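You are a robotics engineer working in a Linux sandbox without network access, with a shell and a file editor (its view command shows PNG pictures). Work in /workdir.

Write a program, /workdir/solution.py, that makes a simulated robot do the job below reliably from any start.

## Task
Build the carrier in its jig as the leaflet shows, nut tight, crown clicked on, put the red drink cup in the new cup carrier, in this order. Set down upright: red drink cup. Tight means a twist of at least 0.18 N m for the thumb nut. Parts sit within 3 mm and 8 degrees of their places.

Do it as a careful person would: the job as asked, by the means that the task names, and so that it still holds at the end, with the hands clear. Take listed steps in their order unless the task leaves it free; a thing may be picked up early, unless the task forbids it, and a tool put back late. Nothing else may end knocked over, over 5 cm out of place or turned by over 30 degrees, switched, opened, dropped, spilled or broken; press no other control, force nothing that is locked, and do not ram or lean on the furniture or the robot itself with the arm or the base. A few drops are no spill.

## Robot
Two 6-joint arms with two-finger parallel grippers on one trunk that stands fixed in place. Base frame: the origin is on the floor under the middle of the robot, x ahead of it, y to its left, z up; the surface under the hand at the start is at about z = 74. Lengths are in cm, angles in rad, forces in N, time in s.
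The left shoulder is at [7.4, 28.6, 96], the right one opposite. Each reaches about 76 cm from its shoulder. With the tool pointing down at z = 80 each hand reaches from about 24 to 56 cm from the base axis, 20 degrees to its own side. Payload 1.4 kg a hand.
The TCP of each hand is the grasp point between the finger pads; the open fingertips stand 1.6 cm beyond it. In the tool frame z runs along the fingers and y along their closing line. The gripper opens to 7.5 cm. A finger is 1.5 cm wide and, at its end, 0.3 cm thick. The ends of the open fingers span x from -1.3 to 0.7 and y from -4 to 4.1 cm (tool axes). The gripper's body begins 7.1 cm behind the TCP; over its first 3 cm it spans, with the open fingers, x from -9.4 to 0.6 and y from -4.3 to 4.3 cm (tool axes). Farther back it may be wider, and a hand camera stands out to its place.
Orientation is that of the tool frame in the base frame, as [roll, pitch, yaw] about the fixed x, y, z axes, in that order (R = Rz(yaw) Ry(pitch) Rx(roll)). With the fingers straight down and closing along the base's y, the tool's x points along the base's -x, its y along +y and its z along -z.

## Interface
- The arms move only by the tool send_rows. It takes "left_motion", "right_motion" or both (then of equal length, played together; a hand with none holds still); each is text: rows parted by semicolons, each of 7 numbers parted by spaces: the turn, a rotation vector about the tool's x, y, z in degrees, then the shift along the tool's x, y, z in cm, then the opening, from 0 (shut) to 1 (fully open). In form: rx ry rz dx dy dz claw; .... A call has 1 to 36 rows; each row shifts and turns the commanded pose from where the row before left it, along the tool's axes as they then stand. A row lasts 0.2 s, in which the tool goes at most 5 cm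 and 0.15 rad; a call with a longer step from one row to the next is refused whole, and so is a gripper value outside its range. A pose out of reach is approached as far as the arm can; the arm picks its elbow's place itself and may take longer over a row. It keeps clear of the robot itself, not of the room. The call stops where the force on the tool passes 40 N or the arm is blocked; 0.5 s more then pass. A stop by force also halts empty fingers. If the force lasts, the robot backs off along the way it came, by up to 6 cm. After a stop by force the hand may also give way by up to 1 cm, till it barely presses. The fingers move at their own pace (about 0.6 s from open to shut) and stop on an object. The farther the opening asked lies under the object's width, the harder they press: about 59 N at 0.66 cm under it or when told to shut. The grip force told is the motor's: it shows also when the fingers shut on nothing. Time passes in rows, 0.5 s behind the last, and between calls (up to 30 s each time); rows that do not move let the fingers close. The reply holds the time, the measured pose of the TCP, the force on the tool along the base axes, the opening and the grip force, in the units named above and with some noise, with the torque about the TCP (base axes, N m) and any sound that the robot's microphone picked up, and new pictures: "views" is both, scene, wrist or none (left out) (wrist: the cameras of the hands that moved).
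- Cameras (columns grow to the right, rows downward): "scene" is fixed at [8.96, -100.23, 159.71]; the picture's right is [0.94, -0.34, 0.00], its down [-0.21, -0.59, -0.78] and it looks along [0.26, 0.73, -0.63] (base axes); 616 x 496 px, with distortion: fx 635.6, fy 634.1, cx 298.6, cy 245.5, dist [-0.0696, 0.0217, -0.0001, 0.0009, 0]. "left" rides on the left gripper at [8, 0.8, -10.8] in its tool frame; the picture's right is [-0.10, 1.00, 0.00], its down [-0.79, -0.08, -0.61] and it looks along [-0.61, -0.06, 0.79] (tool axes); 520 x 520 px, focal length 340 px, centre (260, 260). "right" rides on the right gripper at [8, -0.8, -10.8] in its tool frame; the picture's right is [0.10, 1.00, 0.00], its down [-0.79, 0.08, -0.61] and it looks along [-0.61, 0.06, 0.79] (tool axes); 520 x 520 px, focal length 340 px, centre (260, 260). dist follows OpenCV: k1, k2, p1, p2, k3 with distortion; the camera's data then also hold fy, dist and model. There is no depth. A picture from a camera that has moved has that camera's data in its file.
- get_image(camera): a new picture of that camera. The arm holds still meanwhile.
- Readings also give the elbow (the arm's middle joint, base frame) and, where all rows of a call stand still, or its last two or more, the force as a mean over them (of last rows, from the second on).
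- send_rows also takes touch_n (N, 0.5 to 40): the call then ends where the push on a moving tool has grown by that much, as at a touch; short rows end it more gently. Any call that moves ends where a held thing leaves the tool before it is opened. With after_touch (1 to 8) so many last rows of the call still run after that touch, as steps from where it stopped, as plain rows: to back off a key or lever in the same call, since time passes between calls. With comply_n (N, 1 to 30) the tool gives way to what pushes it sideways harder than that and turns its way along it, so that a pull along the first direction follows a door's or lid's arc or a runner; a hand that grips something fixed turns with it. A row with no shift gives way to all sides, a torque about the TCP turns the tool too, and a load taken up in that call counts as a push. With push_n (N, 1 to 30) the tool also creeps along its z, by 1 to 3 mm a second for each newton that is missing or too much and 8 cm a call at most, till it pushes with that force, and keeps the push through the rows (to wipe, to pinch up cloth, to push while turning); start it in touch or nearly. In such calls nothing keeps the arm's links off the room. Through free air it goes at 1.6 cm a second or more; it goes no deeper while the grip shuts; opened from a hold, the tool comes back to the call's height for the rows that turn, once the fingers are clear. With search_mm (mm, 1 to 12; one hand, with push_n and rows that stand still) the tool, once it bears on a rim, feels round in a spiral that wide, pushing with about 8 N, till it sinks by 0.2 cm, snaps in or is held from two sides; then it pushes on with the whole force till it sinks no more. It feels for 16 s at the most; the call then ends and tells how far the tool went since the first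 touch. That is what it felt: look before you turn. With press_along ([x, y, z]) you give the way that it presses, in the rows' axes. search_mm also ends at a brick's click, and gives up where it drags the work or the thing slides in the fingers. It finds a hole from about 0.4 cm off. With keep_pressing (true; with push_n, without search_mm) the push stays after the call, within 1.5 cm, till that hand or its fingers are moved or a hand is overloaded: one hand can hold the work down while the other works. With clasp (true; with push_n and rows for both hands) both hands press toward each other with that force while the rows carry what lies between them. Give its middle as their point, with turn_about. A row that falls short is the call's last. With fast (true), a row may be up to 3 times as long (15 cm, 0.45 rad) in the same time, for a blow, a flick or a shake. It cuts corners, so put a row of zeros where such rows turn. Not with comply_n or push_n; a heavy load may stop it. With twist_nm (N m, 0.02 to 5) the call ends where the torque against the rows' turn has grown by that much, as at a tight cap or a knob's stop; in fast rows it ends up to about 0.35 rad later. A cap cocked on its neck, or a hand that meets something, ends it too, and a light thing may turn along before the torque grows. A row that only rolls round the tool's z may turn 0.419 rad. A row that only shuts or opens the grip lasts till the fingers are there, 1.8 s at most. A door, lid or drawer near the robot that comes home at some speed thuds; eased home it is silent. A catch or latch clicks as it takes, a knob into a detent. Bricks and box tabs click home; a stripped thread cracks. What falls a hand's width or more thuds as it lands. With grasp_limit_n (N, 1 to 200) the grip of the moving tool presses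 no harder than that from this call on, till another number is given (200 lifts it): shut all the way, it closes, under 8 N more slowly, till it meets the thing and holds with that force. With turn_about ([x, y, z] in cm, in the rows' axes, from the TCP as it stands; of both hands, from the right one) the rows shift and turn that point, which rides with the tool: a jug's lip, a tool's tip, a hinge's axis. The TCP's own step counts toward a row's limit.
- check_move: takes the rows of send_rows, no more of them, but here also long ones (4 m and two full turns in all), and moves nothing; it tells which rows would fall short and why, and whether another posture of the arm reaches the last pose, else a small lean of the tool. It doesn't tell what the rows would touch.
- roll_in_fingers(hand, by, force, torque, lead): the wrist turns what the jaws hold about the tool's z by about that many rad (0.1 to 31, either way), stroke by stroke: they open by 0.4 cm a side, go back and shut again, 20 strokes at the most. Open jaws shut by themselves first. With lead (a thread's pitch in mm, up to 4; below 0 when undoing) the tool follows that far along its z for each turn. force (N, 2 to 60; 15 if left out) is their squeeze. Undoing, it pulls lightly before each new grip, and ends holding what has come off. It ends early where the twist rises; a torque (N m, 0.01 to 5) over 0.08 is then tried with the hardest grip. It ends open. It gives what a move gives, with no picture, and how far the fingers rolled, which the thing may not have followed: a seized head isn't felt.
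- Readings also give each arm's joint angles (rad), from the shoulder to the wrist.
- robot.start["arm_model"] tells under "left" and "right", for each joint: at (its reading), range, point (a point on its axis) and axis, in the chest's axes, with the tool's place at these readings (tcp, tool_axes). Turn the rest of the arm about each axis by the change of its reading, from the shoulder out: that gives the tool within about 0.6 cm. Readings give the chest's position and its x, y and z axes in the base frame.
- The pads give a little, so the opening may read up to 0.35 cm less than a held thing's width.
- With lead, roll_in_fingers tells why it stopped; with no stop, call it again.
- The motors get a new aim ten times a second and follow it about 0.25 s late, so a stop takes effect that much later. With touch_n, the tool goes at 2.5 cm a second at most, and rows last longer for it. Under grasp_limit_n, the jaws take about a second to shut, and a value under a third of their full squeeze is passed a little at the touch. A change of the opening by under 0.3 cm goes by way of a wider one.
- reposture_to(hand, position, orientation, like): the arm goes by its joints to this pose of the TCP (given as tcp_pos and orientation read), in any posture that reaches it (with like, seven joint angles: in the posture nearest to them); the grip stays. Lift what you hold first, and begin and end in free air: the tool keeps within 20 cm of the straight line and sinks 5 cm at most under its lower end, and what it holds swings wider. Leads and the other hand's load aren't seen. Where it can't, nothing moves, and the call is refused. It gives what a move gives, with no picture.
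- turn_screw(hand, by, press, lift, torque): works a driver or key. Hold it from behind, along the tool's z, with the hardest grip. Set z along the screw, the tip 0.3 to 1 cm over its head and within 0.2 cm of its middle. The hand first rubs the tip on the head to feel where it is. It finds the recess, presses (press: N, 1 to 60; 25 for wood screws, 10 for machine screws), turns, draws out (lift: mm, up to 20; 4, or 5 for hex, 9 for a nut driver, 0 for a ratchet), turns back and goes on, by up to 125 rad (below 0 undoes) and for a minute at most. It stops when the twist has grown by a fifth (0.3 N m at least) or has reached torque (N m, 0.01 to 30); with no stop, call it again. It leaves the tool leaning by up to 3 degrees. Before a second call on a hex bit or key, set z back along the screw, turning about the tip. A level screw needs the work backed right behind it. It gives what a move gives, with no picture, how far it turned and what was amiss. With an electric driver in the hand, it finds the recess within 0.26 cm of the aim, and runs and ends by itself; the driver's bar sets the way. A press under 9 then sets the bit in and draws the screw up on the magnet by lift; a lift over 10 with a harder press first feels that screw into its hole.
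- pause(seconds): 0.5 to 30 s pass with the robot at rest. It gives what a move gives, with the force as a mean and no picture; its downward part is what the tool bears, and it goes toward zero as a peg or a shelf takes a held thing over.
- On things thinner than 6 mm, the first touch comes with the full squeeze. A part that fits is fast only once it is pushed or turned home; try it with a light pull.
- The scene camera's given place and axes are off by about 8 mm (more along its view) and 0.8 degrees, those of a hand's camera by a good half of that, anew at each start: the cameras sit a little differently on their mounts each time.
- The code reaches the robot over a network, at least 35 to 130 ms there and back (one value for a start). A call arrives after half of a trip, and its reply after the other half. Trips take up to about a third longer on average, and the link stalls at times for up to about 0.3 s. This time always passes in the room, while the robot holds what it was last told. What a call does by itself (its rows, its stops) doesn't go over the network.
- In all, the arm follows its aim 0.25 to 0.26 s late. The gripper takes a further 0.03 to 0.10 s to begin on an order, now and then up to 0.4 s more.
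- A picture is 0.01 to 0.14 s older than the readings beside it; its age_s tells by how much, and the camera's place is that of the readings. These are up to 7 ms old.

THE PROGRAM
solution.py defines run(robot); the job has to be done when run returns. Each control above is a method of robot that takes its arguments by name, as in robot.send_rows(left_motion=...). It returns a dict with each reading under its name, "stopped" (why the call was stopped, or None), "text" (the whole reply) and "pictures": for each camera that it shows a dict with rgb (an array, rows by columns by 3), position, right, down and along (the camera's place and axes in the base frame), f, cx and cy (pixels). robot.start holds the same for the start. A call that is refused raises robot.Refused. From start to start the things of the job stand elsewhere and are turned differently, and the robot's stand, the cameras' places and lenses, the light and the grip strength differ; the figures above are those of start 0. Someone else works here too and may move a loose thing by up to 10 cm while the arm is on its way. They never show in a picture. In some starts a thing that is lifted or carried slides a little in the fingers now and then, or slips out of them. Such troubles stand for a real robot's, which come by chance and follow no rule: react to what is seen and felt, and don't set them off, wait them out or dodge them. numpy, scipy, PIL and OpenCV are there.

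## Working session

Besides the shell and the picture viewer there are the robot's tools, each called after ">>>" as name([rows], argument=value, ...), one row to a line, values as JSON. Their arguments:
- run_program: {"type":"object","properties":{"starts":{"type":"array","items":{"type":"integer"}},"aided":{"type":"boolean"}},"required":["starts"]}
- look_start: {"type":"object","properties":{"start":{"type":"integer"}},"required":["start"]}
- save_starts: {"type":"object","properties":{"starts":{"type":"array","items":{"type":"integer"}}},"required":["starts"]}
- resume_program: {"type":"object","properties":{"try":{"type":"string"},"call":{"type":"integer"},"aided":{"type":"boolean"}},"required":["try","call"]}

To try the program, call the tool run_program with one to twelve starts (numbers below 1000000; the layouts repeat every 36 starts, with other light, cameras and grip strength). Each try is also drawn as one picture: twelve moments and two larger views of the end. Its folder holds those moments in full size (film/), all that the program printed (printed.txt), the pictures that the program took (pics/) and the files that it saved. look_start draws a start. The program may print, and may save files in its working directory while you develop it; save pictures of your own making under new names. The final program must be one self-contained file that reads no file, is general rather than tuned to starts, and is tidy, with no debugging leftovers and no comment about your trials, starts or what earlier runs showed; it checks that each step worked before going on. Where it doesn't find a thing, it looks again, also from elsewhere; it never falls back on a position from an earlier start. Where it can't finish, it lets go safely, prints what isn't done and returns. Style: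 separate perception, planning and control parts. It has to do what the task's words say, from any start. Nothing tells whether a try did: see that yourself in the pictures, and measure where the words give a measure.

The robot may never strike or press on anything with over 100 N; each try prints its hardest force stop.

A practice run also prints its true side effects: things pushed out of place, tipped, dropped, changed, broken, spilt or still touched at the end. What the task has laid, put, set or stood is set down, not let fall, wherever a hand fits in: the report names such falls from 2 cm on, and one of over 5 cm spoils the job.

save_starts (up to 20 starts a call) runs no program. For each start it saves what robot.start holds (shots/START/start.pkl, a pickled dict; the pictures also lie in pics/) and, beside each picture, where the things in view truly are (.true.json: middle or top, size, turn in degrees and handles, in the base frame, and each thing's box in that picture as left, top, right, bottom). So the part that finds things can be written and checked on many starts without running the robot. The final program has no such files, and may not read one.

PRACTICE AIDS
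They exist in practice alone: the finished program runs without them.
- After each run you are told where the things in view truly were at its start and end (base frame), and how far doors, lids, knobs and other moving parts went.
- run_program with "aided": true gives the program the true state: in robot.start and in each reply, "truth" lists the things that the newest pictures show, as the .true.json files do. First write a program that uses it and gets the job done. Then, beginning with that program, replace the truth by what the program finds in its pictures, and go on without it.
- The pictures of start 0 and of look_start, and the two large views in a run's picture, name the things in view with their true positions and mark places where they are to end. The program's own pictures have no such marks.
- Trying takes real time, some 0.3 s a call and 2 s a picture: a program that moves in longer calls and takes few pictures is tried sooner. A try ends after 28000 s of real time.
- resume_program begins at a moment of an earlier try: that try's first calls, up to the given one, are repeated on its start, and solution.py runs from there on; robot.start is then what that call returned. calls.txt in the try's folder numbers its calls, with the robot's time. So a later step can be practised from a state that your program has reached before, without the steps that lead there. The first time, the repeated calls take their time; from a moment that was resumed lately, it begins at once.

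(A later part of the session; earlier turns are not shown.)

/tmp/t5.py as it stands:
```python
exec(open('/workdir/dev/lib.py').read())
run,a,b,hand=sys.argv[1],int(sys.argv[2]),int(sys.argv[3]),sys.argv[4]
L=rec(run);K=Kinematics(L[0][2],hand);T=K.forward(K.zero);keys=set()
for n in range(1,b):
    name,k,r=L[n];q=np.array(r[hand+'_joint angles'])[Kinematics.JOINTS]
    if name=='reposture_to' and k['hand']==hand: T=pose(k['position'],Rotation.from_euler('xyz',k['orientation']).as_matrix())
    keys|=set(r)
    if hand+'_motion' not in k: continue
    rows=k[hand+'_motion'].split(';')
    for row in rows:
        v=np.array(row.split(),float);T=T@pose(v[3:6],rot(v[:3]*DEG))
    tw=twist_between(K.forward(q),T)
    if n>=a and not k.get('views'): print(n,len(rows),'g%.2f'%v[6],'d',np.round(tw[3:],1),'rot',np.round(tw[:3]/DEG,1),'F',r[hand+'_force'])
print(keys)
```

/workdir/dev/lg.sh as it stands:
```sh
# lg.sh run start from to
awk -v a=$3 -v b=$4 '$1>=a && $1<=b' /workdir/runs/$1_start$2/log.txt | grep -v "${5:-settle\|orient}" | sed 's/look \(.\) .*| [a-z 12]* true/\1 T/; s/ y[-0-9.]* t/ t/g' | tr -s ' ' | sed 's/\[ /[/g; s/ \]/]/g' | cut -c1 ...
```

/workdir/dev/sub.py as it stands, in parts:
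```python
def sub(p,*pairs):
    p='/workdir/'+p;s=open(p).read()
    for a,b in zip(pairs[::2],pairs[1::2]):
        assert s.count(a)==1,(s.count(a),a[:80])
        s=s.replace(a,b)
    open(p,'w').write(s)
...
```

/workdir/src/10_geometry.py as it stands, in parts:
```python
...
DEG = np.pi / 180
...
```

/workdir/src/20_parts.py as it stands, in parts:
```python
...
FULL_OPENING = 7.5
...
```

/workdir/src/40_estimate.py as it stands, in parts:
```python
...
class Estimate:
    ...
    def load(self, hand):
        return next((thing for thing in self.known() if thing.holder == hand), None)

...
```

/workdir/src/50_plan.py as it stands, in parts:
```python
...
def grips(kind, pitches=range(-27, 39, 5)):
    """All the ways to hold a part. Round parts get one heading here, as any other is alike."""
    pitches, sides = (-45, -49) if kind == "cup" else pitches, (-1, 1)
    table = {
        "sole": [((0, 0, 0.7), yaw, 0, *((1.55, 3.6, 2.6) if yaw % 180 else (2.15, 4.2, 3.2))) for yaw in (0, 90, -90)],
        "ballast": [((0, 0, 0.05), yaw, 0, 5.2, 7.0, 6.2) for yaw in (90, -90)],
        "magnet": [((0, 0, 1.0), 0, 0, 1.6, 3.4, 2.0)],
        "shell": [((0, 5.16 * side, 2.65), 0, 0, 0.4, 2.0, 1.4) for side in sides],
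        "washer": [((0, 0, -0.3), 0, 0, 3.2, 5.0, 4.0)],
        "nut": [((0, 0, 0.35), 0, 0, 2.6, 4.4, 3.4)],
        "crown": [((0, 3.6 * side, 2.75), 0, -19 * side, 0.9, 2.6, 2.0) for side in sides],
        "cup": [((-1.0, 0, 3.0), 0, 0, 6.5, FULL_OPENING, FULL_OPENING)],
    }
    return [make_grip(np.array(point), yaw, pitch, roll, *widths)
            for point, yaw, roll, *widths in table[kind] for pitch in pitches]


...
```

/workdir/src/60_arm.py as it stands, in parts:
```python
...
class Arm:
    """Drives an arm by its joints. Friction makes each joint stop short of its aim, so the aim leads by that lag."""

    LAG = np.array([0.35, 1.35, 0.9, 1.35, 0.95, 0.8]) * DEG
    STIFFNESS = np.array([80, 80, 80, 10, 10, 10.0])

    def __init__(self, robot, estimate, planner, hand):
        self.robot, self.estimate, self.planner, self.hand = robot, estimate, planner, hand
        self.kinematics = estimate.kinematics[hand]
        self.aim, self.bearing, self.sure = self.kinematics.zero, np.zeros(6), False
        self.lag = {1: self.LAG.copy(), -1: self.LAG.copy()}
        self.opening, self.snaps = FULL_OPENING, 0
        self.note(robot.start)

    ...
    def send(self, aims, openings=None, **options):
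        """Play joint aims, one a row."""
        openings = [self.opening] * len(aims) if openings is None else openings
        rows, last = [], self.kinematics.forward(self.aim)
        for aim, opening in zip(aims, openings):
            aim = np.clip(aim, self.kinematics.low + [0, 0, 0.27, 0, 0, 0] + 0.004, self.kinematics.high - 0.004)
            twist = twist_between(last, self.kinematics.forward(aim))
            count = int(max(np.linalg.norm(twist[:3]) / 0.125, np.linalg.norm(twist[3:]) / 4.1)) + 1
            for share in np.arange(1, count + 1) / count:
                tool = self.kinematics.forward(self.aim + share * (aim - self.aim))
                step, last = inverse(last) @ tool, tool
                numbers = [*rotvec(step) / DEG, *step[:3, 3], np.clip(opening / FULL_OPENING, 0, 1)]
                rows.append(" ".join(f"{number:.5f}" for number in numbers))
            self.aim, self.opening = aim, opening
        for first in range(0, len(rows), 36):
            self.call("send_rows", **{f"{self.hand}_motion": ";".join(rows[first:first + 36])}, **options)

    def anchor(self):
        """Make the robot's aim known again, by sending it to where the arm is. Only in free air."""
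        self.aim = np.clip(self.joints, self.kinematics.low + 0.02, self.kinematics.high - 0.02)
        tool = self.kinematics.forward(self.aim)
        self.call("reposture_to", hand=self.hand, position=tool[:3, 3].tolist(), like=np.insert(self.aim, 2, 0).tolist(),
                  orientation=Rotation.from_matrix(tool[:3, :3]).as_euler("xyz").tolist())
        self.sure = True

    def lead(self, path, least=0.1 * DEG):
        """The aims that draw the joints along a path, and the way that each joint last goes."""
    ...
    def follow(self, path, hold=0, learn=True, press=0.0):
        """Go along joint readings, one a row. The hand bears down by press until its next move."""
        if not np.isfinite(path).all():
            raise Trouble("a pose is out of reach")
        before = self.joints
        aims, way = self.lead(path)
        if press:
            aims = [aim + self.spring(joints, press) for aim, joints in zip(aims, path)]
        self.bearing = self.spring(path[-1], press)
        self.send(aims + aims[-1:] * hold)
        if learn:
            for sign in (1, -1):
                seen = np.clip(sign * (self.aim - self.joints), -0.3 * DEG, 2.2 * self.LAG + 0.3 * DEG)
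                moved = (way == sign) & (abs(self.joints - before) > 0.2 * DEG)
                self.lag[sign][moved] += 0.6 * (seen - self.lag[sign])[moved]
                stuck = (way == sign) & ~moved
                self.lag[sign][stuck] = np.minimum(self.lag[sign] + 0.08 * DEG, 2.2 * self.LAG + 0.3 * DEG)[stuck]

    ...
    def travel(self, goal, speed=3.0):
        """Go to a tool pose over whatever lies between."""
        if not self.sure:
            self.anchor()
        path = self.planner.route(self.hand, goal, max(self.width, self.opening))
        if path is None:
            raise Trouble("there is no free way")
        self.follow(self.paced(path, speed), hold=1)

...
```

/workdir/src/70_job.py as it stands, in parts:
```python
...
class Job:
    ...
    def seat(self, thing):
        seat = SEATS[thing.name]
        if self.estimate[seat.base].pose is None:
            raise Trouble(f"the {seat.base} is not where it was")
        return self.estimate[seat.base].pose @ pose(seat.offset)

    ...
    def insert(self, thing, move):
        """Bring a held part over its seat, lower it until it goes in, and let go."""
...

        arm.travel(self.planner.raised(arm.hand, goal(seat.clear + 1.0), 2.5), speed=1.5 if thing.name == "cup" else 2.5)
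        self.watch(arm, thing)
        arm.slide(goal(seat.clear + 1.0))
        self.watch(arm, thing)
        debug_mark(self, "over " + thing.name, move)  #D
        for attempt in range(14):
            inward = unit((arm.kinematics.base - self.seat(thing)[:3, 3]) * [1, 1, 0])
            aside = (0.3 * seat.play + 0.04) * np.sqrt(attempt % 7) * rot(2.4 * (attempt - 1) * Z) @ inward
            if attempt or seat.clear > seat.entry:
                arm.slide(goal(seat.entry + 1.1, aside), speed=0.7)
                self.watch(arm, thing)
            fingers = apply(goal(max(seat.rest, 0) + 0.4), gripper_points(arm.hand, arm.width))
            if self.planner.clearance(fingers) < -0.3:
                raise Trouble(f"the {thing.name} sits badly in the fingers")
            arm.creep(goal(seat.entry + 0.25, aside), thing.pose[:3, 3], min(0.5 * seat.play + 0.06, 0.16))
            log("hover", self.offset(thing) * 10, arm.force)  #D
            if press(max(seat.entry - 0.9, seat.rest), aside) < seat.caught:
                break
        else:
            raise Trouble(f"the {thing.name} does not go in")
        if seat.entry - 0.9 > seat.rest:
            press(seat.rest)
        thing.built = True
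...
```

```bash
cd /workdir/dev; python3 /tmp/t5.py 033_start23 482 826 left | awk '$2>12 || $1>760' | cut -c1-90 | awk 'NR<12 || NR%3==0 || $1>755' | head -70
```

```text
483 13 g0.56 d [-0.2  0.6 -0.9] rot [1.1 1.4 1.3] F [-4.3, 1.6, 0.2]
490 19 g0.00 d [-1.3 -0.1 -1.3] rot [ 0.6  3.3 -1.7] F [-6.2, 2.7, 0.4]
493 22 g0.56 d [0.1 0.4 1.7] rot [ 0.3 -0.8  1.1] F [2.8, -1.1, -0.8]
500 19 g0.00 d [-2.8  0.7 -4.6] rot [ 2.7  7.2 -1.8] F [-1.8, -0.6, 11.3]
503 22 g0.56 d [-0.   0.7  1.6] rot [ 0.6 -0.7  1.5] F [5.8, -2.2, -1.2]
510 21 g0.00 d [-1.5 -0.  -1.2] rot [ 1.1  3.1 -1.5] F [-6.1, 3.0, -0.3]
513 22 g0.56 d [0.3 0.4 1.8] rot [ 0.1 -1.6  1.2] F [1.7, -0.7, -2.2]
518 22 g0.00 d [-2.2  0.6 -4.1] rot [ 2.5  6.  -1.7] F [-6.0, 1.4, 7.8]
521 22 g0.56 d [0.1 0.4 1.6] rot [ 0.2 -1.1  1.2] F [6.0, -2.4, -0.8]
527 20 g0.00 d [-1.2  0.1 -1. ] rot [ 1.3  2.6 -1.5] F [-1.6, 0.3, 2.0]
530 22 g0.56 d [-0.7  0.7 -1.2] rot [1.5 2.  1. ] F [-1.6, -0.6, 0.5]
535 20 g0.00 d [-2.2  0.5 -3.7] rot [ 2.2  5.5 -1.7] F [-2.0, 0.0, 9.3]
547 22 g0.56 d [-0.7  0.7 -1.4] rot [1.5 1.8 1.6] F [-3.6, 1.8, 0.1]
559 20 g0.00 d [-1.3  0.1 -1.2] rot [ 1.   2.6 -1.3] F [-6.2, 2.9, 0.0]
570 22 g0.56 d [-0.6  0.5 -0.9] rot [1.2 1.2 1.1] F [-3.1, 0.9, -0.2]
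582 20 g0.00 d [-2.3  0.7 -3.9] rot [ 2.5  5.4 -1.2] F [-4.8, 1.2, 7.7]
593 22 g0.56 d [0.  0.4 1.6] rot [ 0.3 -1.4  1.6] F [5.0, -1.9, -0.9]
604 19 g0.00 d [-2.3  0.4 -3.6] rot [ 1.8  5.2 -1.9] F [-5.8, 2.3, 6.4]
613 22 g0.56 d [-0.1  0.3  1.6] rot [ 0.4 -1.2  1.5] F [3.2, -2.1, -1.5]
675 23 g0.56 d [-0.3  0.3  1.5] rot [ 0.5 -0.9  1.6] F [3.7, -1.4, -0.8]
742 23 g0.56 d [-0.3  0.5  1.6] rot [ 0.4 -0.8  1.7] F [6.9, -2.3, -0.2]
762 4 g0.56 d [ 0.4 -0.6  1.8] rot [-0.5 -3.8  0.5] F [7.8, -2.8, -0.5]
764 5 g0.56 d [ 0.4 -0.7  2.2] rot [-0.3 -3.5 -0.9] F [2.9, -0.5, -1.7]
766 3 g0.56 d [-0.2 -0.4  1.9] rot [ 0.3 -1.9 -1. ] F [-0.3, 0.7, -1.9]
767 1 g0.00 d [-0.2 -0.3  1.8] rot [ 0.3 -1.7 -0.8] F [4.9, -1.7, 0.2]
768 6 g0.00 d [-1.4  0.4 -1.9] rot [ 1.3  2.7 -1.2] F [4.5, -3.2, 6.9]
769 3 g0.00 d [-1.5  0.4 -2. ] rot [ 1.2  2.8 -3.6] F [2.2, -1.2, 4.4]
770 2 g0.00 d [ 0.1  0.  -0. ] rot [ 0.  -0.3  0.1] F [-7.9, 2.4, -1.1]
771 1 g0.56 d [-0.4  0.2 -0.7] rot [0.3 0.9 0.1] F [-5.1, 2.0, -0.8]
772 6 g0.56 d [-0.6  0.5 -1.2] rot [1.4 1.4 1.5] F [-5.6, 2.4, -0.4]
774 6 g0.56 d [-0.5  0.3 -1. ] rot [1.1 1.1 1. ] F [-5.9, 2.0, -1.6]
776 36 g0.60 d [-0.6 -1.2  1.5] rot [-2.2 -1.1 -1.9] F [3.4, -4.1, 0.6]
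777 7 g0.60 d [-1.2 -0.2 -1.3] rot [ 1.5  1.4 -1.1] F [-2.9, 3.6, 0.4]
780 1 g0.76 d [-1.1 -0.3 -1.2] rot [ 1.2  1.3 -1.1] F [-3.0, 5.3, 0.4]
781 12 g0.76 d [-1.1 -0.2  1.6] rot [-0.8 -0.  -1.1] F [2.3, -3.6, 0.6]
782 36 g0.76 d [-1.5 -0.4  0.2] rot [0.1 0.7 1.8] F [3.1, 1.3, 2.9]
783 5 g0.76 d [-1.4 -0.3  0.2] rot [0.2 0.9 1.5] F [2.8, 0.5, 1.7]
787 36 g0.60 d [-0.8 -0.4 -1.1] rot [ 0.7  1.  -1.1] F [-1.8, 1.8, -0.7]
788 9 g0.60 d [-0.9 -0.3 -0.8] rot [ 0.7  1.  -0.9] F [-2.3, 4.2, 0.0]
790 1 g0.76 d [-1.1 -0.1 -1.6] rot [ 1.5  1.4 -0.9] F [-1.0, 2.0, 0.4]
791 13 g0.76 d [-1.1 -0.   1.5] rot [-0.5  0.2 -0.9] F [2.9, -4.8, 0.4]
792 36 g0.76 d [-0.6  0.1  0.3] rot [ 1.3 -1.3  2. ] F [2.7, 0.9, 2.2]
793 5 g0.76 d [-0.7 -0.   0.1] rot [ 1.  -0.7  1.5] F [3.4, 0.9, 1.3]
797 36 g0.60 d [-0.6 -0.  -1.2] rot [1.4 0.6 1. ] F [-2.1, 2.8, -0.3]
798 3 g0.60 d [-0.6 -0.  -0.9] rot [1.5 0.4 0.6] F [-0.3, 0.8, 0.8]
800 7 g0.35 d [-0.6 -1.  -0.5] rot [-0.7  0.5 -0.1] F [0.5, -0.5, 1.7]
802 4 g0.35 d [-0.5 -1.4  2.4] rot [-3.3 -1.1 -0.2] F [2.5, -3.1, -1.3]
804 3 g0.35 d [-0.5 -1.4  2.4] rot [-3.3 -1.  -0.3] F [3.1, -5.9, -1.5]
805 4 g0.35 d [-1.  -0.3 -1.8] rot [ 0.5  1.4 -0.1] F [0.4, 0.4, 1.6]
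806 3 g0.35 d [-0.6  0.2 -0.9] rot [0.6 1.6 0.6] F [-3.8, 5.1, -1.1]
807 3 g0.35 d [-0.5 -1.3  2.6] rot [-3.4 -1.3 -0.2] F [4.0, -5.7, -1.5]
808 3 g0.35 d [-0.8 -0.2  1.9] rot [-0.4 -0.7  0.3] F [3.9, -5.2, -0.5]
809 3 g0.35 d [ 0.  -1.4  2.4] rot [-3.  -2.5  0.3] F [0.6, -0.2, -1.3]
810 3 g0.35 d [-0.4 -0.6 -1.4] rot [ 0.5 -0.2  0.4] F [-2.0, 4.1, 1.2]
811 3 g0.35 d [-0.3  0.5 -1.5] rot [2.1 0.9 1.1] F [-3.1, 4.2, 0.0]
812 4 g0.35 d [ 0.4 -0.5  3. ] rot [-1.8 -1.7  1.1] F [0.4, 0.5, -1.2]
813 3 g0.35 d [ 0.3 -0.4  2.7] rot [-1.4 -1.4  1.1] F [-1.0, -0.1, -1.7]
814 4 g0.35 d [-0.3  0.5 -1.6] rot [2.1 0.9 1. ] F [-3.2, 4.3, -0.2]
815 3 g0.35 d [ 0.3 -0.4 -1. ] rot [-0.3 -0.7  1. ] F [-3.7, 5.3, 0.8]
816 3 g0.35 d [-0.1  0.2 -1.7] rot [0.9 0.1 1. ] F [0.9, 0.1, 1.1]
817 4 g0.35 d [ 0.7 -1.2  2.9] rot [-3.1 -2.5  0.9] F [0.6, -1.8, -1.4]
818 7 g0.35 d [-0.1  0.2 -1.9] rot [1.2 0.3 1. ] F [-0.2, -0.8, 1.5]
819 1 g0.00 d [-0.2  0.3 -1.9] rot [1.4 0.5 0.7] F [-4.2, 6.0, 1.9]
821 8 g0.00 d [ 0.4 -0.8  3. ] rot [-2.3 -2.   0.7] F [-0.3, 1.3, -2.5]
823 25 g0.00 d [-0.7 -0.5 -0.3] rot [-1.2  1.1 -0.9] F [-4.9, 0.3, -1.2]
825 7 g0.00 d [ 0.1 -0.4  1.4] rot [-1.7 -2.9 -0.8] F [4.6, 0.1, -1.9]
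{'left_orientation', 'stopped', 'right_grip_force', 'left_joint angles', 'left_torque', 'r
```

```bash
cd /workdir && bash dev/lg.sh 033 23 1146 1264 | grep -v "route" | cut -c1-120 | head -60
```

```text
1146 l T [0.1 -0.1 6.] t0 est [0.16 -0.08 6.05] t0.3
1146 clicked [0.5 -0.17 -0.44] 0.34
1146 seated? crown [0.51 -0.09 -0.44] 0.51 0.0
1146 ===== cup clock 1804 real 2495
1146 seated? cup [59.41 -420.52 -68.88] 0.1 0.0
1146 seated? cup [59.41 -420.52 -68.88] 0.1 0.0
1146 relay right [39.44 -22. 74.] 17.89 None
1149 r T [12.3 -40.5 4.1] t0 est [13.75 -40.29 4.07] t0.1
1151 r T [12.3 -40.5 4.1] t0 est [13.73 -40.29 4.07] t0.1
1153 r T [12.3 -40.5 4.1] t0 est [13.73 -40.29 4.07] t0.1
1157 creep [2.33 0.12 1.66]
1162 creep [-1.9 0.84 -4.34]
1167 creep [1.52 -0.53 1.86]
1170 r T [12.3 -40.5 4.1] t0 est [13.72 -40.28 4.07] t0.1
1170 before grip [0.43 -6.11 -15.3] [-4.5 1.2 1.1]
1171 gripped 6.1 [-7.4 1.6 2.9]
1171 TROUBLE the fingers missed the cup
1175 r T [12.6 -40.7 4.1] t0 est [14.2 -40.52 4.08] t0.3
1175 seated? cup [63.23 -423.49 -68.76] 0.29 0.0
1175 seated? cup [63.23 -423.49 -68.76] 0.29 0.0
1175 relay right [39.4 -22. 74.] 17.66 None
1177 r T [12.6 -40.7 4.1] t0 est [14.09 -40.39 4.07] t0.2
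1179 r T [12.6 -40.7 4.1] t0 est [14.08 -40.38 4.07] t0.1
1181 r T [12.6 -40.7 4.1] t0 est [14.08 -40.39 4.07] t0.1
1185 creep [-2.07 -0.12 1.43]
1190 creep [-1.32 -0.46 -1.11]
1192 r T [12.7 -40.7 4.1] t0 est [14.1 -40.35 4.07] t0.1
1192 before grip [1.45 -5.56 -2.54] [-7.1 1.9 2.6]
1193 gripped 6.44 [-2.9 1. 1.1]
1194 r T [13. -40.8 4.1] t0 est [14.45 -40.46 4.02] t0.4
1196 r T [12.5 -40.9 5.1] t2 est [14.04 -40.63 5.17] t2.3
1199 r T [-15.7 -33.4 5.3] t2 est [-14.51 -34.06 5.28] t1.4
1207 r T [-15.3 -33.1 4.1] t0 est [-14.2 -33.82 4.06] t0.3
1207 seated? cup [-203.2 -305.32 -69.11] 0.33 0.0
1207 seated? cup [-203.2 -305.32 -69.11] 0.33 0.0
1207 seated? cup [-203.2 -305.32 -69.11] 0.33 0.0
1207 move cup left 9.54 45.0
1211 l T [-15.3 -33.1 4.1] t0 est [-14.19 -33.86 4.08] t0.1
1213 l T [-15.3 -33.1 4.1] t0 est [-14.21 -33.84 4.08] t0.1
1215 l T [-15.3 -33.1 4.1] t0 est [-14.23 -33.82 4.08] t0.1
1219 creep [-0.59 -2.35 -0.87]
1224 creep [-1.08 5.6 -7.63]
1229 creep [-0.86 5.48 -10.5]
1231 l T [-15.1 -32.8 4.1] t0 est [-14. -33.52 4.08] t0.4
1231 before grip [-5.38 5.51 -11.59] [-2.5 5.6 0.4]
1232 gripped 6.17 [-2.1 2.6 2.6]
1233 l T [-15.1 -32.5 4.1] t0 est [-13.93 -33.26 4.2] t1.2
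1235 l T [-15.4 -31.4 4.2] t2 est [-14.36 -32.09 4.26] t2.3
1238 l T [-0.4 -0.2 13.9] t2 est [-0.32 -0.14 13.9] t2.6
1240 l T [-0.1 -0.3 12.7] t1 est [-0.06 -0.22 12.69] t1.3
1240 ===== over cup clock 1987 real 2662
1242 l T [-0.1 -0.2 12.4] t0 est [-0.13 -0.13 12.5] t1.4
1246 creep [1.99 -2.97 -1.67]
1251 creep [2.03 -1.08 0.56]
1256 creep [0.01 0.8 -4.24]
1256 hover [0.01 0.8 7.26] [3.9 -4.5 -2.2]
1258 l T [0.2 0. 11.] t0 est [0.15 0.12 10.98] t0.8
1258 pressed [-0.03 2.52 -0.08] [-0.7 0.8 0.8]
1262 l T [0.2 -0.2 11.] t0 est [0.34 -0.07 10.83] t2.5
1262 seated? cup [0.41 -1.14 -1.63] 2.5 0.0
```

```bash
cd /workdir && python3 - <<'EOF'
import sys; sys.path.insert(0,'/workdir/dev')
from sub import *
sub('src/60_arm.py','self.aim, self.bearing, self.sure = self.kinematics.zero, np.zeros(6), False\n',
 'self.aim, self.bearing, self.sure, self.played = self.kinematics.zero, np.zeros(6), False, 0\n',
 '''        for first in range(0, len(rows), 36):''','''        self.played += len(rows)
        for first in range(0, len(rows), 36):''',
 '''        self.sure = True

''','''        self.sure, self.played = True, 0

''',
 '''        """Go to a tool pose over whatever lies between."""
        if not self.sure:''','''        """Go to a tool pose over whatever lies between. Over many rows the robot's aim strays from the one reckoned here."""
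        if not self.sure or (self.played > 250 and not self.estimate.load(self.hand)):''',
 'np.clip(sign * (self.aim - self.joints), -0.3 * DEG, 2.2 * self.LAG + 0.3 * DEG)','np.clip(sign * (self.aim - self.joints), -0.6 * DEG, self.MOST_LAG)',
 'np.minimum(self.lag[sign] + 0.08 * DEG, 2.2 * self.LAG + 0.3 * DEG)','np.minimum(self.lag[sign] + 0.08 * DEG, self.MOST_LAG)',
 '''    STIFFNESS =''','''    MOST_LAG = np.array([1.1, 3.4, 2.7, 3.3, 2.4, 2.1]) * DEG
    STIFFNESS =''')
sub('src/70_job.py','aside = (0.3 * seat.play + 0.04) * np.sqrt(attempt % 7)','aside = 0.055 * np.sqrt(attempt % 7)',
 'min(0.5 * seat.play + 0.06, 0.16))','0.08 + 0.2 * seat.play)')
sub('src/50_plan.py','0, 0, 6.5, FULL_OPENING','0, 0, 6.35, FULL_OPENING')
EOF
python3 dev/build.py
```

```text
(no output)
```

>>> run_program(starts=[24,32,5,39,44,48,53,61,66,43,57,69], aided=true)

```text
start 24: the program ran to its end; ended at 1385 s after 846 calls; force stops 0; side effects: none; picture: runs/034_start24/film.png
truly, at the start (base frame, cm): carrier jig middle [54.5, 5.0, 74.8], turned -90.0 degrees; carrier sole middle [64.0, 35.6, 77.7], turned -110.0 degrees; ballast weight middle [52.3, 39.4, 75.7], turned -110.0 degrees; sensor magnet middle [42.3, 9.5, 75.0], turned 71.0 degrees; sensor magnet middle [36.9, 22.0, 75.0], turned -20.0 degrees; carrier shell middle [59.6, 22.6, 77.2], turned -110.0 degrees; washer middle [41.2, -11.6, 76.2], turned -85.0 degrees; thumb nut middle [34.2, -8.7, 74.8], turned 102.0 degrees; carrier crown middle [53.7, -14.0, 77.0], turned -175.0 degrees; red drink cup middle [56.2, -32.4, 78.1], turned 51.0 degrees; new cup carrier top [53.7, -14.0, 77.8], turned -175.0 degrees; crown parts board middle [48.5, -14.5, 75.0], turned -85.0 degrees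; sole parts board middle [57.1, 30.7, 74.6], turned -110.0 degrees
truly, at the end (base frame, cm): carrier jig middle [54.5, 5.0, 74.8], turned -90.0 degrees; carrier shell middle [54.6, 5.1, 77.6], turned -143.0 degrees; carrier crown middle [54.6, 5.1, 80.0], turned -120.0 degrees; red drink cup middle [54.3, 5.3, 85.0], turned 98.0 degrees; new cup carrier top [54.6, 5.1, 80.8], turned -120.0 degrees; crown parts board middle [48.5, -14.5, 75.0], turned -85.0 degrees; sole parts board middle [57.1, 30.7, 74.6], turned -110.0 degrees

start 32: the program ran to its end; ended at 3349 s after 2183 calls; force stops 0; side effects: none; picture: runs/034_start32/film.png
truly, at the start (base frame, cm): carrier jig middle [54.5, 5.0, 74.8], turned -90.0 degrees; carrier sole middle [61.3, 37.6, 77.7], turned -94.0 degrees; ballast weight middle [49.0, 38.0, 75.7], turned -94.0 degrees; sensor magnet middle [35.9, 2.8, 75.0], turned -173.0 degrees; sensor magnet middle [40.6, 14.1, 75.0], turned -109.0 degrees; carrier shell middle [60.7, 23.8, 77.2], turned -94.0 degrees; washer middle [47.3, -9.3, 76.2], turned -98.0 degrees; thumb nut middle [43.9, -21.7, 74.8], turned 24.0 degrees; carrier crown middle [61.1, -21.7, 77.0], turned -89.0 degrees; red drink cup middle [52.4, -36.8, 78.1], turned -49.0 degrees; new cup carrier top [61.1, -21.7, 77.8], turned -89.0 degrees; crown parts board middle [53.7, -13.7, 75.0], turned -98.0 degrees; sole parts board middle [56.0, 31.0, 74.6], turned -94.0 degrees
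truly, at the end (base frame, cm): carrier jig middle [54.5, 5.0, 74.8], turned -90.0 degrees; carrier sole middle [55.4, 5.0, 77.7], turned -91.0 degrees; carrier shell middle [54.7, 4.9, 77.6], turned -112.0 degrees; washer middle [54.6, 5.0, 78.4], turned -101.0 degrees; thumb nut middle [41.0, -2.6, 75.2], turned -147.0 degrees; carrier crown middle [61.1, -21.6, 77.0], turned -89.0 degrees; red drink cup middle [52.4, -36.8, 78.1], turned -49.0 degrees; new cup carrier top [61.1, -21.6, 77.8], turned -89.0 degrees
Not done: nut, crown, cup (the nut is not as it was).

start 5: the program ran to its end; ended at 1171 s after 705 calls; force stops 0; side effects: none; picture: runs/034_start5/film.png
truly, at the start (base frame, cm): carrier jig middle [49.5, 5.0, 74.8], turned -90.0 degrees; carrier sole middle [55.2, 36.1, 77.7], turned -91.0 degrees; ballast weight middle [42.9, 35.7, 75.7], turned -91.0 degrees; sensor magnet middle [30.9, 37.3, 75.0], turned -141.0 degrees; sensor magnet middle [33.5, 17.9, 75.0], turned -136.0 degrees; carrier shell middle [55.5, 22.3, 77.2], turned -91.0 degrees; washer middle [44.0, -9.3, 76.2], turned -99.0 degrees; thumb nut middle [32.0, -11.5, 74.8], turned -47.0 degrees; carrier crown middle [61.7, -17.2, 77.0], turned 141.0 degrees; red drink cup middle [49.0, -33.1, 78.1], turned 155.0 degrees; new cup carrier top [61.7, -17.2, 77.8], turned 141.0 degrees; crown parts board middle [50.4, -13.9, 75.0], turned -99.0 degrees; sole parts board middle [50.3, 29.1, 74.6], turned -91.0 degrees
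truly, at the end (base frame, cm): carrier jig middle [49.5, 5.0, 74.8], turned -90.0 degrees; carrier shell middle [49.5, 5.0, 77.6], turned -104.0 degrees; carrier crown middle [49.5, 5.0, 80.0], turned 172.0 degrees; red drink cup middle [49.3, 5.2, 85.0], turned -136.0 degrees; new cup carrier top [49.5, 5.0, 80.8], turned 172.0 degrees; crown parts board middle [50.4, -13.9, 75.0], turned -99.0 degrees; sole parts board middle [50.3, 29.1, 74.6], turned -91.0 degrees

start 39: the program ran to its end; ended at 1579 s after 1007 calls; force stops 0; side effects: none; picture: runs/034_start39/film.png
truly, at the start (base frame, cm): carrier jig middle [39.5, 5.0, 74.8], turned -90.0 degrees; carrier sole middle [42.0, 40.3, 77.7], turned -82.0 degrees; ballast weight middle [30.0, 38.0, 75.7], turned -82.0 degrees; sensor magnet middle [19.6, 17.5, 75.0], turned 134.0 degrees; sensor magnet middle [21.9, 38.5, 75.0], turned 65.0 degrees; carrier shell middle [44.4, 26.7, 77.2], turned -82.0 degrees; washer middle [30.6, -9.3, 76.2], turned -94.0 degrees; thumb nut middle [21.1, -3.1, 74.8], turned -43.0 degrees; carrier crown middle [50.2, -22.5, 76.7], turned -163.0 degrees; red drink cup middle [30.4, -29.0, 78.1], turned -151.0 degrees; new cup carrier top [50.3, -22.6, 77.5], turned -163.0 degrees; crown parts board middle [37.4, -13.3, 75.0], turned -94.0 degrees; sole parts board middle [38.3, 32.7, 74.6], turned -82.0 degrees
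truly, at the end (base frame, cm): carrier jig middle [39.5, 5.0, 74.8], turned -90.0 degrees; carrier sole middle [40.3, 5.1, 77.7], turned -92.0 degrees; carrier shell middle [39.5, 5.1, 77.6], turned -123.0 degrees; carrier crown middle [39.5, 5.1, 80.0], turned -119.0 degrees; red drink cup middle [39.5, 4.8, 85.0], turned -166.0 degrees; new cup carrier top [39.5, 5.1, 80.8], turned -119.0 degrees; sole parts board middle [38.3, 32.7, 74.6], turned -82.0 degrees; crown parts board middle [37.3, -13.3, 75.0], turned -94.0 degrees

start 44: the program ran to its end; ended at 1447 s after 878 calls; force stops 0; side effects: none; picture: runs/034_start44/film.png
truly, at the start (base frame, cm): carrier jig middle [54.5, 10.0, 74.8], turned -90.0 degrees; carrier sole middle [58.1, 43.9, 77.7], turned -81.0 degrees; ballast weight middle [46.1, 41.4, 75.7], turned -81.0 degrees; sensor magnet middle [37.4, 15.2, 75.0], turned -164.0 degrees; sensor magnet middle [37.6, 3.0, 75.0], turned 13.0 degrees; carrier shell middle [60.7, 30.3, 77.2], turned -81.0 degrees; washer middle [46.1, -4.9, 76.2], turned -98.0 degrees; thumb nut middle [36.4, 11.1, 74.8], turned -7.0 degrees; carrier crown middle [54.7, -9.8, 77.0], turned -110.0 degrees; red drink cup middle [58.1, -28.3, 78.1], turned 24.0 degrees; new cup carrier top [54.7, -9.8, 77.8], turned -110.0 degrees; crown parts board middle [52.6, -9.3, 75.0], turned -98.0 degrees; sole parts board middle [54.5, 36.2, 74.6], turned -81.0 degrees
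truly, at the end (base frame, cm): carrier jig middle [54.5, 10.0, 74.8], turned -90.0 degrees; carrier shell middle [54.5, 10.0, 77.6], turned -149.0 degrees; carrier crown middle [54.5, 10.0, 80.0], turned -138.0 degrees; red drink cup middle [54.4, 9.9, 85.0], turned 83.0 degrees; new cup carrier top [54.5, 10.0, 80.8], turned -138.0 degrees; crown parts board middle [52.6, -9.3, 75.0], turned -98.0 degrees; sole parts board middle [54.5, 36.2, 74.6], turned -81.0 degrees

start 48: the program ran to its end; ended at 1235 s after 755 calls; force stops 0; side effects: none; picture: runs/034_start48/film.png
truly, at the start (base frame, cm): carrier jig middle [44.5, 5.0, 74.8], turned -90.0 degrees; carrier sole middle [48.6, 38.9, 77.7], turned -107.0 degrees; ballast weight middle [36.7, 42.1, 75.7], turned -107.0 degrees; sensor magnet middle [32.7, -5.6, 75.0], turned -33.0 degrees; sensor magnet middle [27.6, 5.2, 75.0], turned 175.0 degrees; carrier shell middle [44.9, 25.6, 77.2], turned -107.0 degrees; washer middle [42.8, -9.6, 76.2], turned -93.0 degrees; thumb nut middle [28.3, -4.0, 74.8], turned 153.0 degrees; carrier crown middle [57.0, -15.6, 77.0], turned 103.0 degrees; red drink cup middle [34.9, -39.9, 78.1], turned 14.0 degrees; new cup carrier top [57.0, -15.6, 77.8], turned 103.0 degrees; crown parts board middle [49.6, -13.4, 75.0], turned -93.0 degrees; sole parts board middle [41.9, 33.7, 74.6], turned -107.0 degrees
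truly, at the end (base frame, cm): carrier jig middle [44.5, 5.0, 74.8], turned -90.0 degrees; carrier shell middle [44.5, 5.1, 77.6], turned -127.0 degrees; carrier crown middle [44.5, 5.1, 80.0], turned 123.0 degrees; red drink cup middle [44.6, 5.0, 85.0], turned 104.0 degrees; new cup carrier top [44.5, 5.1, 80.8], turned 123.0 degrees; sole parts board middle [41.9, 33.6, 74.6], turned -108.0 degrees; crown parts board middle [49.7, -13.4, 75.0], turned -93.0 degrees

start 53: the program ran to its end; ended at 1388 s after 805 calls; force stops 0; side effects: none; picture: runs/034_start53/film.png
truly, at the start (base frame, cm): carrier jig middle [44.5, 5.0, 74.8], turned -90.0 degrees; carrier sole middle [49.3, 41.4, 77.7], turned -79.0 degrees; ballast weight middle [37.3, 38.5, 75.7], turned -79.0 degrees; sensor magnet middle [28.0, 20.9, 75.0], turned -60.0 degrees; sensor magnet middle [32.5, 2.8, 75.0], turned -136.0 degrees; carrier shell middle [52.4, 27.9, 77.2], turned -79.0 degrees; washer middle [34.8, -12.7, 76.2], turned -95.0 degrees; thumb nut middle [27.5, 11.1, 74.8], turned -74.0 degrees; carrier crown middle [29.1, -28.8, 75.8], turned 79.0 degrees; red drink cup middle [56.2, -37.4, 78.1], turned 78.0 degrees; new cup carrier top [29.1, -28.8, 76.6], turned 79.0 degrees; crown parts board middle [41.5, -16.8, 75.0], turned -95.0 degrees; sole parts board middle [46.0, 33.6, 74.6], turned -79.0 degrees; carrier leaflet middle [72.5, -6.4, 87.3], turned -101.0 degrees
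truly, at the end (base frame, cm): carrier jig middle [44.5, 5.0, 74.8], turned -90.0 degrees; carrier sole middle [45.3, 5.0, 77.7], turned -92.0 degrees; carrier shell middle [44.6, 5.0, 77.6], turned 75.0 degrees; carrier crown middle [44.6, 5.0, 80.0], turned -175.0 degrees; red drink cup middle [44.4, 5.3, 85.0], turned 125.0 degrees; new cup carrier top [44.6, 5.0, 80.8], turned -175.0 degrees; crown parts board middle [41.4, -17.1, 75.0], turned -95.0 degrees; sole parts board middle [46.0, 33.6, 74.6], turned -79.0 degrees; carrier leaflet middle [72.8, -6.5, 87.3], turned -100.0 degrees

start 61: the program ran to its end; ended at 1222 s after 696 calls; force stops 0; side effects: none; picture: runs/034_start61/film.png
truly, at the start (base frame, cm): carrier jig middle [44.5, 0.0, 74.8], turned -90.0 degrees; carrier sole middle [53.7, 32.3, 77.7], turned -94.0 degrees; ballast weight middle [27.9, 2.4, 74.5], turned 74.0 degrees; sensor magnet middle [30.2, 17.5, 75.0], turned 111.0 degrees; sensor magnet middle [34.2, 6.8, 75.0], turned 179.0 degrees; carrier shell middle [53.2, 18.6, 77.2], turned -94.0 degrees; washer middle [35.5, -15.2, 76.2], turned -85.0 degrees; thumb nut middle [40.2, -30.0, 74.8], turned 153.0 degrees; carrier crown middle [57.7, -21.3, 76.6], turned -78.0 degrees; red drink cup middle [42.1, -44.8, 78.1], turned -33.0 degrees; new cup carrier top [57.8, -21.2, 77.4], turned -78.0 degrees; crown parts board middle [42.8, -18.1, 75.0], turned -85.0 degrees; sole parts board middle [48.5, 25.7, 74.6], turned -94.0 degrees
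truly, at the end (base frame, cm): carrier jig middle [44.5, 0.0, 74.8], turned -90.0 degrees; carrier sole middle [45.3, 0.1, 77.7], turned -92.0 degrees; carrier shell middle [44.5, 0.0, 77.6], turned -148.0 degrees; carrier crown middle [44.5, 0.0, 80.0], turned -29.0 degrees; red drink cup middle [44.8, -0.2, 85.0], turned 11.0 degrees; new cup carrier top [44.5, 0.0, 80.8], turned -29.0 degrees; crown parts board middle [42.8, -18.1, 75.0], turned -85.0 degrees; sole parts board middle [48.5, 25.7, 74.6], turned -94.0 degrees

start 66: the program ran to its end; ended at 1420 s after 836 calls; force stops 0; side effects: none; picture: runs/034_start66/film.png
truly, at the start (base frame, cm): carrier jig middle [49.5, 15.0, 74.8], turned -90.0 degrees; carrier sole middle [52.8, 52.0, 77.7], turned -71.0 degrees; ballast weight middle [41.3, 47.6, 75.7], turned -71.0 degrees; sensor magnet middle [32.5, 37.1, 75.0], turned 169.0 degrees; sensor magnet middle [37.5, 18.7, 75.0], turned -80.0 degrees; carrier shell middle [57.6, 39.1, 77.2], turned -71.0 degrees; washer middle [47.5, -2.6, 76.2], turned -83.0 degrees; thumb nut middle [42.2, -10.9, 75.2], turned -57.0 degrees; carrier crown middle [68.6, -13.9, 76.5], turned -1.0 degrees; red drink cup middle [38.0, -24.8, 78.1], turned 115.0 degrees; new cup carrier top [68.6, -14.0, 77.3], turned -1.0 degrees; crown parts board middle [54.9, -5.2, 75.0], turned -83.0 degrees; sole parts board middle [50.5, 43.9, 74.6], turned -71.0 degrees
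truly, at the end (base frame, cm): carrier jig middle [49.5, 15.0, 74.8], turned -90.0 degrees; carrier shell middle [49.6, 15.0, 77.6], turned -164.0 degrees; carrier crown middle [49.6, 15.0, 80.0], turned 54.0 degrees; red drink cup middle [49.4, 15.2, 85.0], turned 146.0 degrees; new cup carrier top [49.6, 15.0, 80.8], turned 54.0 degrees; crown parts board middle [54.9, -5.2, 75.0], turned -83.0 degrees; sole parts board middle [50.5, 43.9, 74.6], turned -71.0 degrees

start 43: the program ran to its end; ended at 1573 s after 932 calls; force stops 0; side effects: none; picture: runs/034_start43/film.png
truly, at the start (base frame, cm): carrier jig middle [49.5, 5.0, 74.8], turned -90.0 degrees; carrier sole middle [60.8, 39.0, 77.7], turned -92.0 degrees; ballast weight middle [48.5, 38.8, 75.7], turned -92.0 degrees; sensor magnet middle [39.8, 18.5, 75.0], turned -40.0 degrees; sensor magnet middle [36.1, -2.7, 75.0], turned -61.0 degrees; carrier shell middle [60.8, 25.2, 77.2], turned -92.0 degrees; washer middle [40.5, -12.2, 76.2], turned -82.0 degrees; thumb nut middle [31.4, -11.8, 74.8], turned 51.0 degrees; carrier crown middle [62.2, -18.6, 76.7], turned -85.0 degrees; red drink cup middle [44.5, -34.6, 78.1], turned 16.0 degrees; new cup carrier top [62.3, -18.6, 77.5], turned -85.0 degrees; crown parts board middle [47.9, -14.8, 75.0], turned -82.0 degrees; sole parts board middle [55.8, 32.1, 74.6], turned -92.0 degrees
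truly, at the end (base frame, cm): carrier jig middle [49.5, 5.0, 74.8], turned -90.0 degrees; carrier shell middle [49.6, 5.1, 77.6], turned -85.0 degrees; carrier crown middle [49.6, 5.1, 80.0], turned -73.0 degrees; red drink cup middle [49.4, 5.4, 85.0], turned 79.0 degrees; new cup carrier top [49.6, 5.1, 80.8], turned -73.0 degrees; crown parts board middle [47.9, -14.8, 75.0], turned -82.0 degrees; sole parts board middle [55.8, 32.1, 74.6], turned -92.0 degrees

start 57: the program ran to its end; ended at 1442 s after 907 calls; force stops 0; side effects: none; picture: runs/034_start57/film.png
truly, at the start (base frame, cm): carrier jig middle [44.5, -5.0, 74.8], turned -90.0 degrees; carrier sole middle [49.6, 31.1, 77.7], turned -85.0 degrees; ballast weight middle [37.4, 29.5, 75.7], turned -85.0 degrees; sensor magnet middle [29.9, 0.6, 75.0], turned 120.0 degrees; sensor magnet middle [28.8, 22.0, 75.0], turned -63.0 degrees; carrier shell middle [51.2, 17.4, 77.2], turned -85.0 degrees; washer middle [35.0, -23.3, 76.2], turned -88.0 degrees; thumb nut middle [31.9, -30.5, 76.0], turned -132.0 degrees; carrier crown middle [55.7, -27.0, 76.7], turned -89.0 degrees; red drink cup middle [35.9, -43.7, 78.1], turned 52.0 degrees; new cup carrier top [55.8, -27.0, 77.5], turned -89.0 degrees; crown parts board middle [42.1, -26.6, 75.0], turned -88.0 degrees; sole parts board middle [45.4, 23.7, 74.6], turned -85.0 degrees
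truly, at the end (base frame, cm): carrier jig middle [44.5, -5.0, 74.8], turned -90.0 degrees; carrier sole middle [45.3, -4.9, 77.7], turned -92.0 degrees; carrier shell middle [44.5, -4.9, 77.6], turned -76.0 degrees; carrier crown middle [44.5, -4.9, 80.0], turned -41.0 degrees; red drink cup middle [44.7, -4.8, 85.0], turned 93.0 degrees; new cup carrier top [44.5, -4.9, 80.8], turned -41.0 degrees; crown parts board middle [42.1, -26.6, 75.0], turned -88.0 degrees; sole parts board middle [45.4, 23.7, 74.6], turned -85.0 degrees; carrier leaflet middle [75.1, -12.8, 87.3], turned -98.0 degrees

start 69: the program ran to its end; ended at 1376 s after 828 calls; force stops 0; side effects: none; picture: runs/034_start69/film.png
truly, at the start (base frame, cm): carrier jig middle [54.5, 15.0, 74.8], turned -90.0 degrees; carrier sole middle [63.1, 49.6, 77.7], turned -90.0 degrees; ballast weight middle [50.8, 49.1, 75.7], turned -90.0 degrees; sensor magnet middle [38.4, 16.9, 75.0], turned 135.0 degrees; sensor magnet middle [43.2, 16.2, 75.0], turned 12.0 degrees; carrier shell middle [63.6, 35.9, 77.2], turned -90.0 degrees; washer middle [44.1, 1.1, 76.2], turned -90.0 degrees; thumb nut middle [44.7, -13.7, 74.8], turned -8.0 degrees; carrier crown middle [58.8, -6.7, 77.0], turned 90.0 degrees; red drink cup middle [48.1, -26.2, 78.1], turned 81.0 degrees; new cup carrier top [58.8, -6.7, 77.8], turned 90.0 degrees; crown parts board middle [51.0, -2.5, 75.0], turned -90.0 degrees; sole parts board middle [58.3, 42.6, 74.6], turned -90.0 degrees
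truly, at the end (base frame, cm): carrier jig middle [54.5, 15.0, 74.8], turned -90.0 degrees; carrier sole middle [55.3, 15.0, 77.7], turned -92.0 degrees; carrier shell middle [54.5, 15.1, 77.6], turned -74.0 degrees; carrier crown middle [54.5, 15.1, 80.0], turned 165.0 degrees; red drink cup middle [54.4, 15.1, 85.0], turned 142.0 degrees; new cup carrier top [54.5, 15.1, 80.8], turned 165.0 degrees; crown parts board middle [51.1, -2.5, 75.0], turned -91.0 degrees; sole parts board middle [58.3, 42.6, 74.6], turned -90.0 degrees
```

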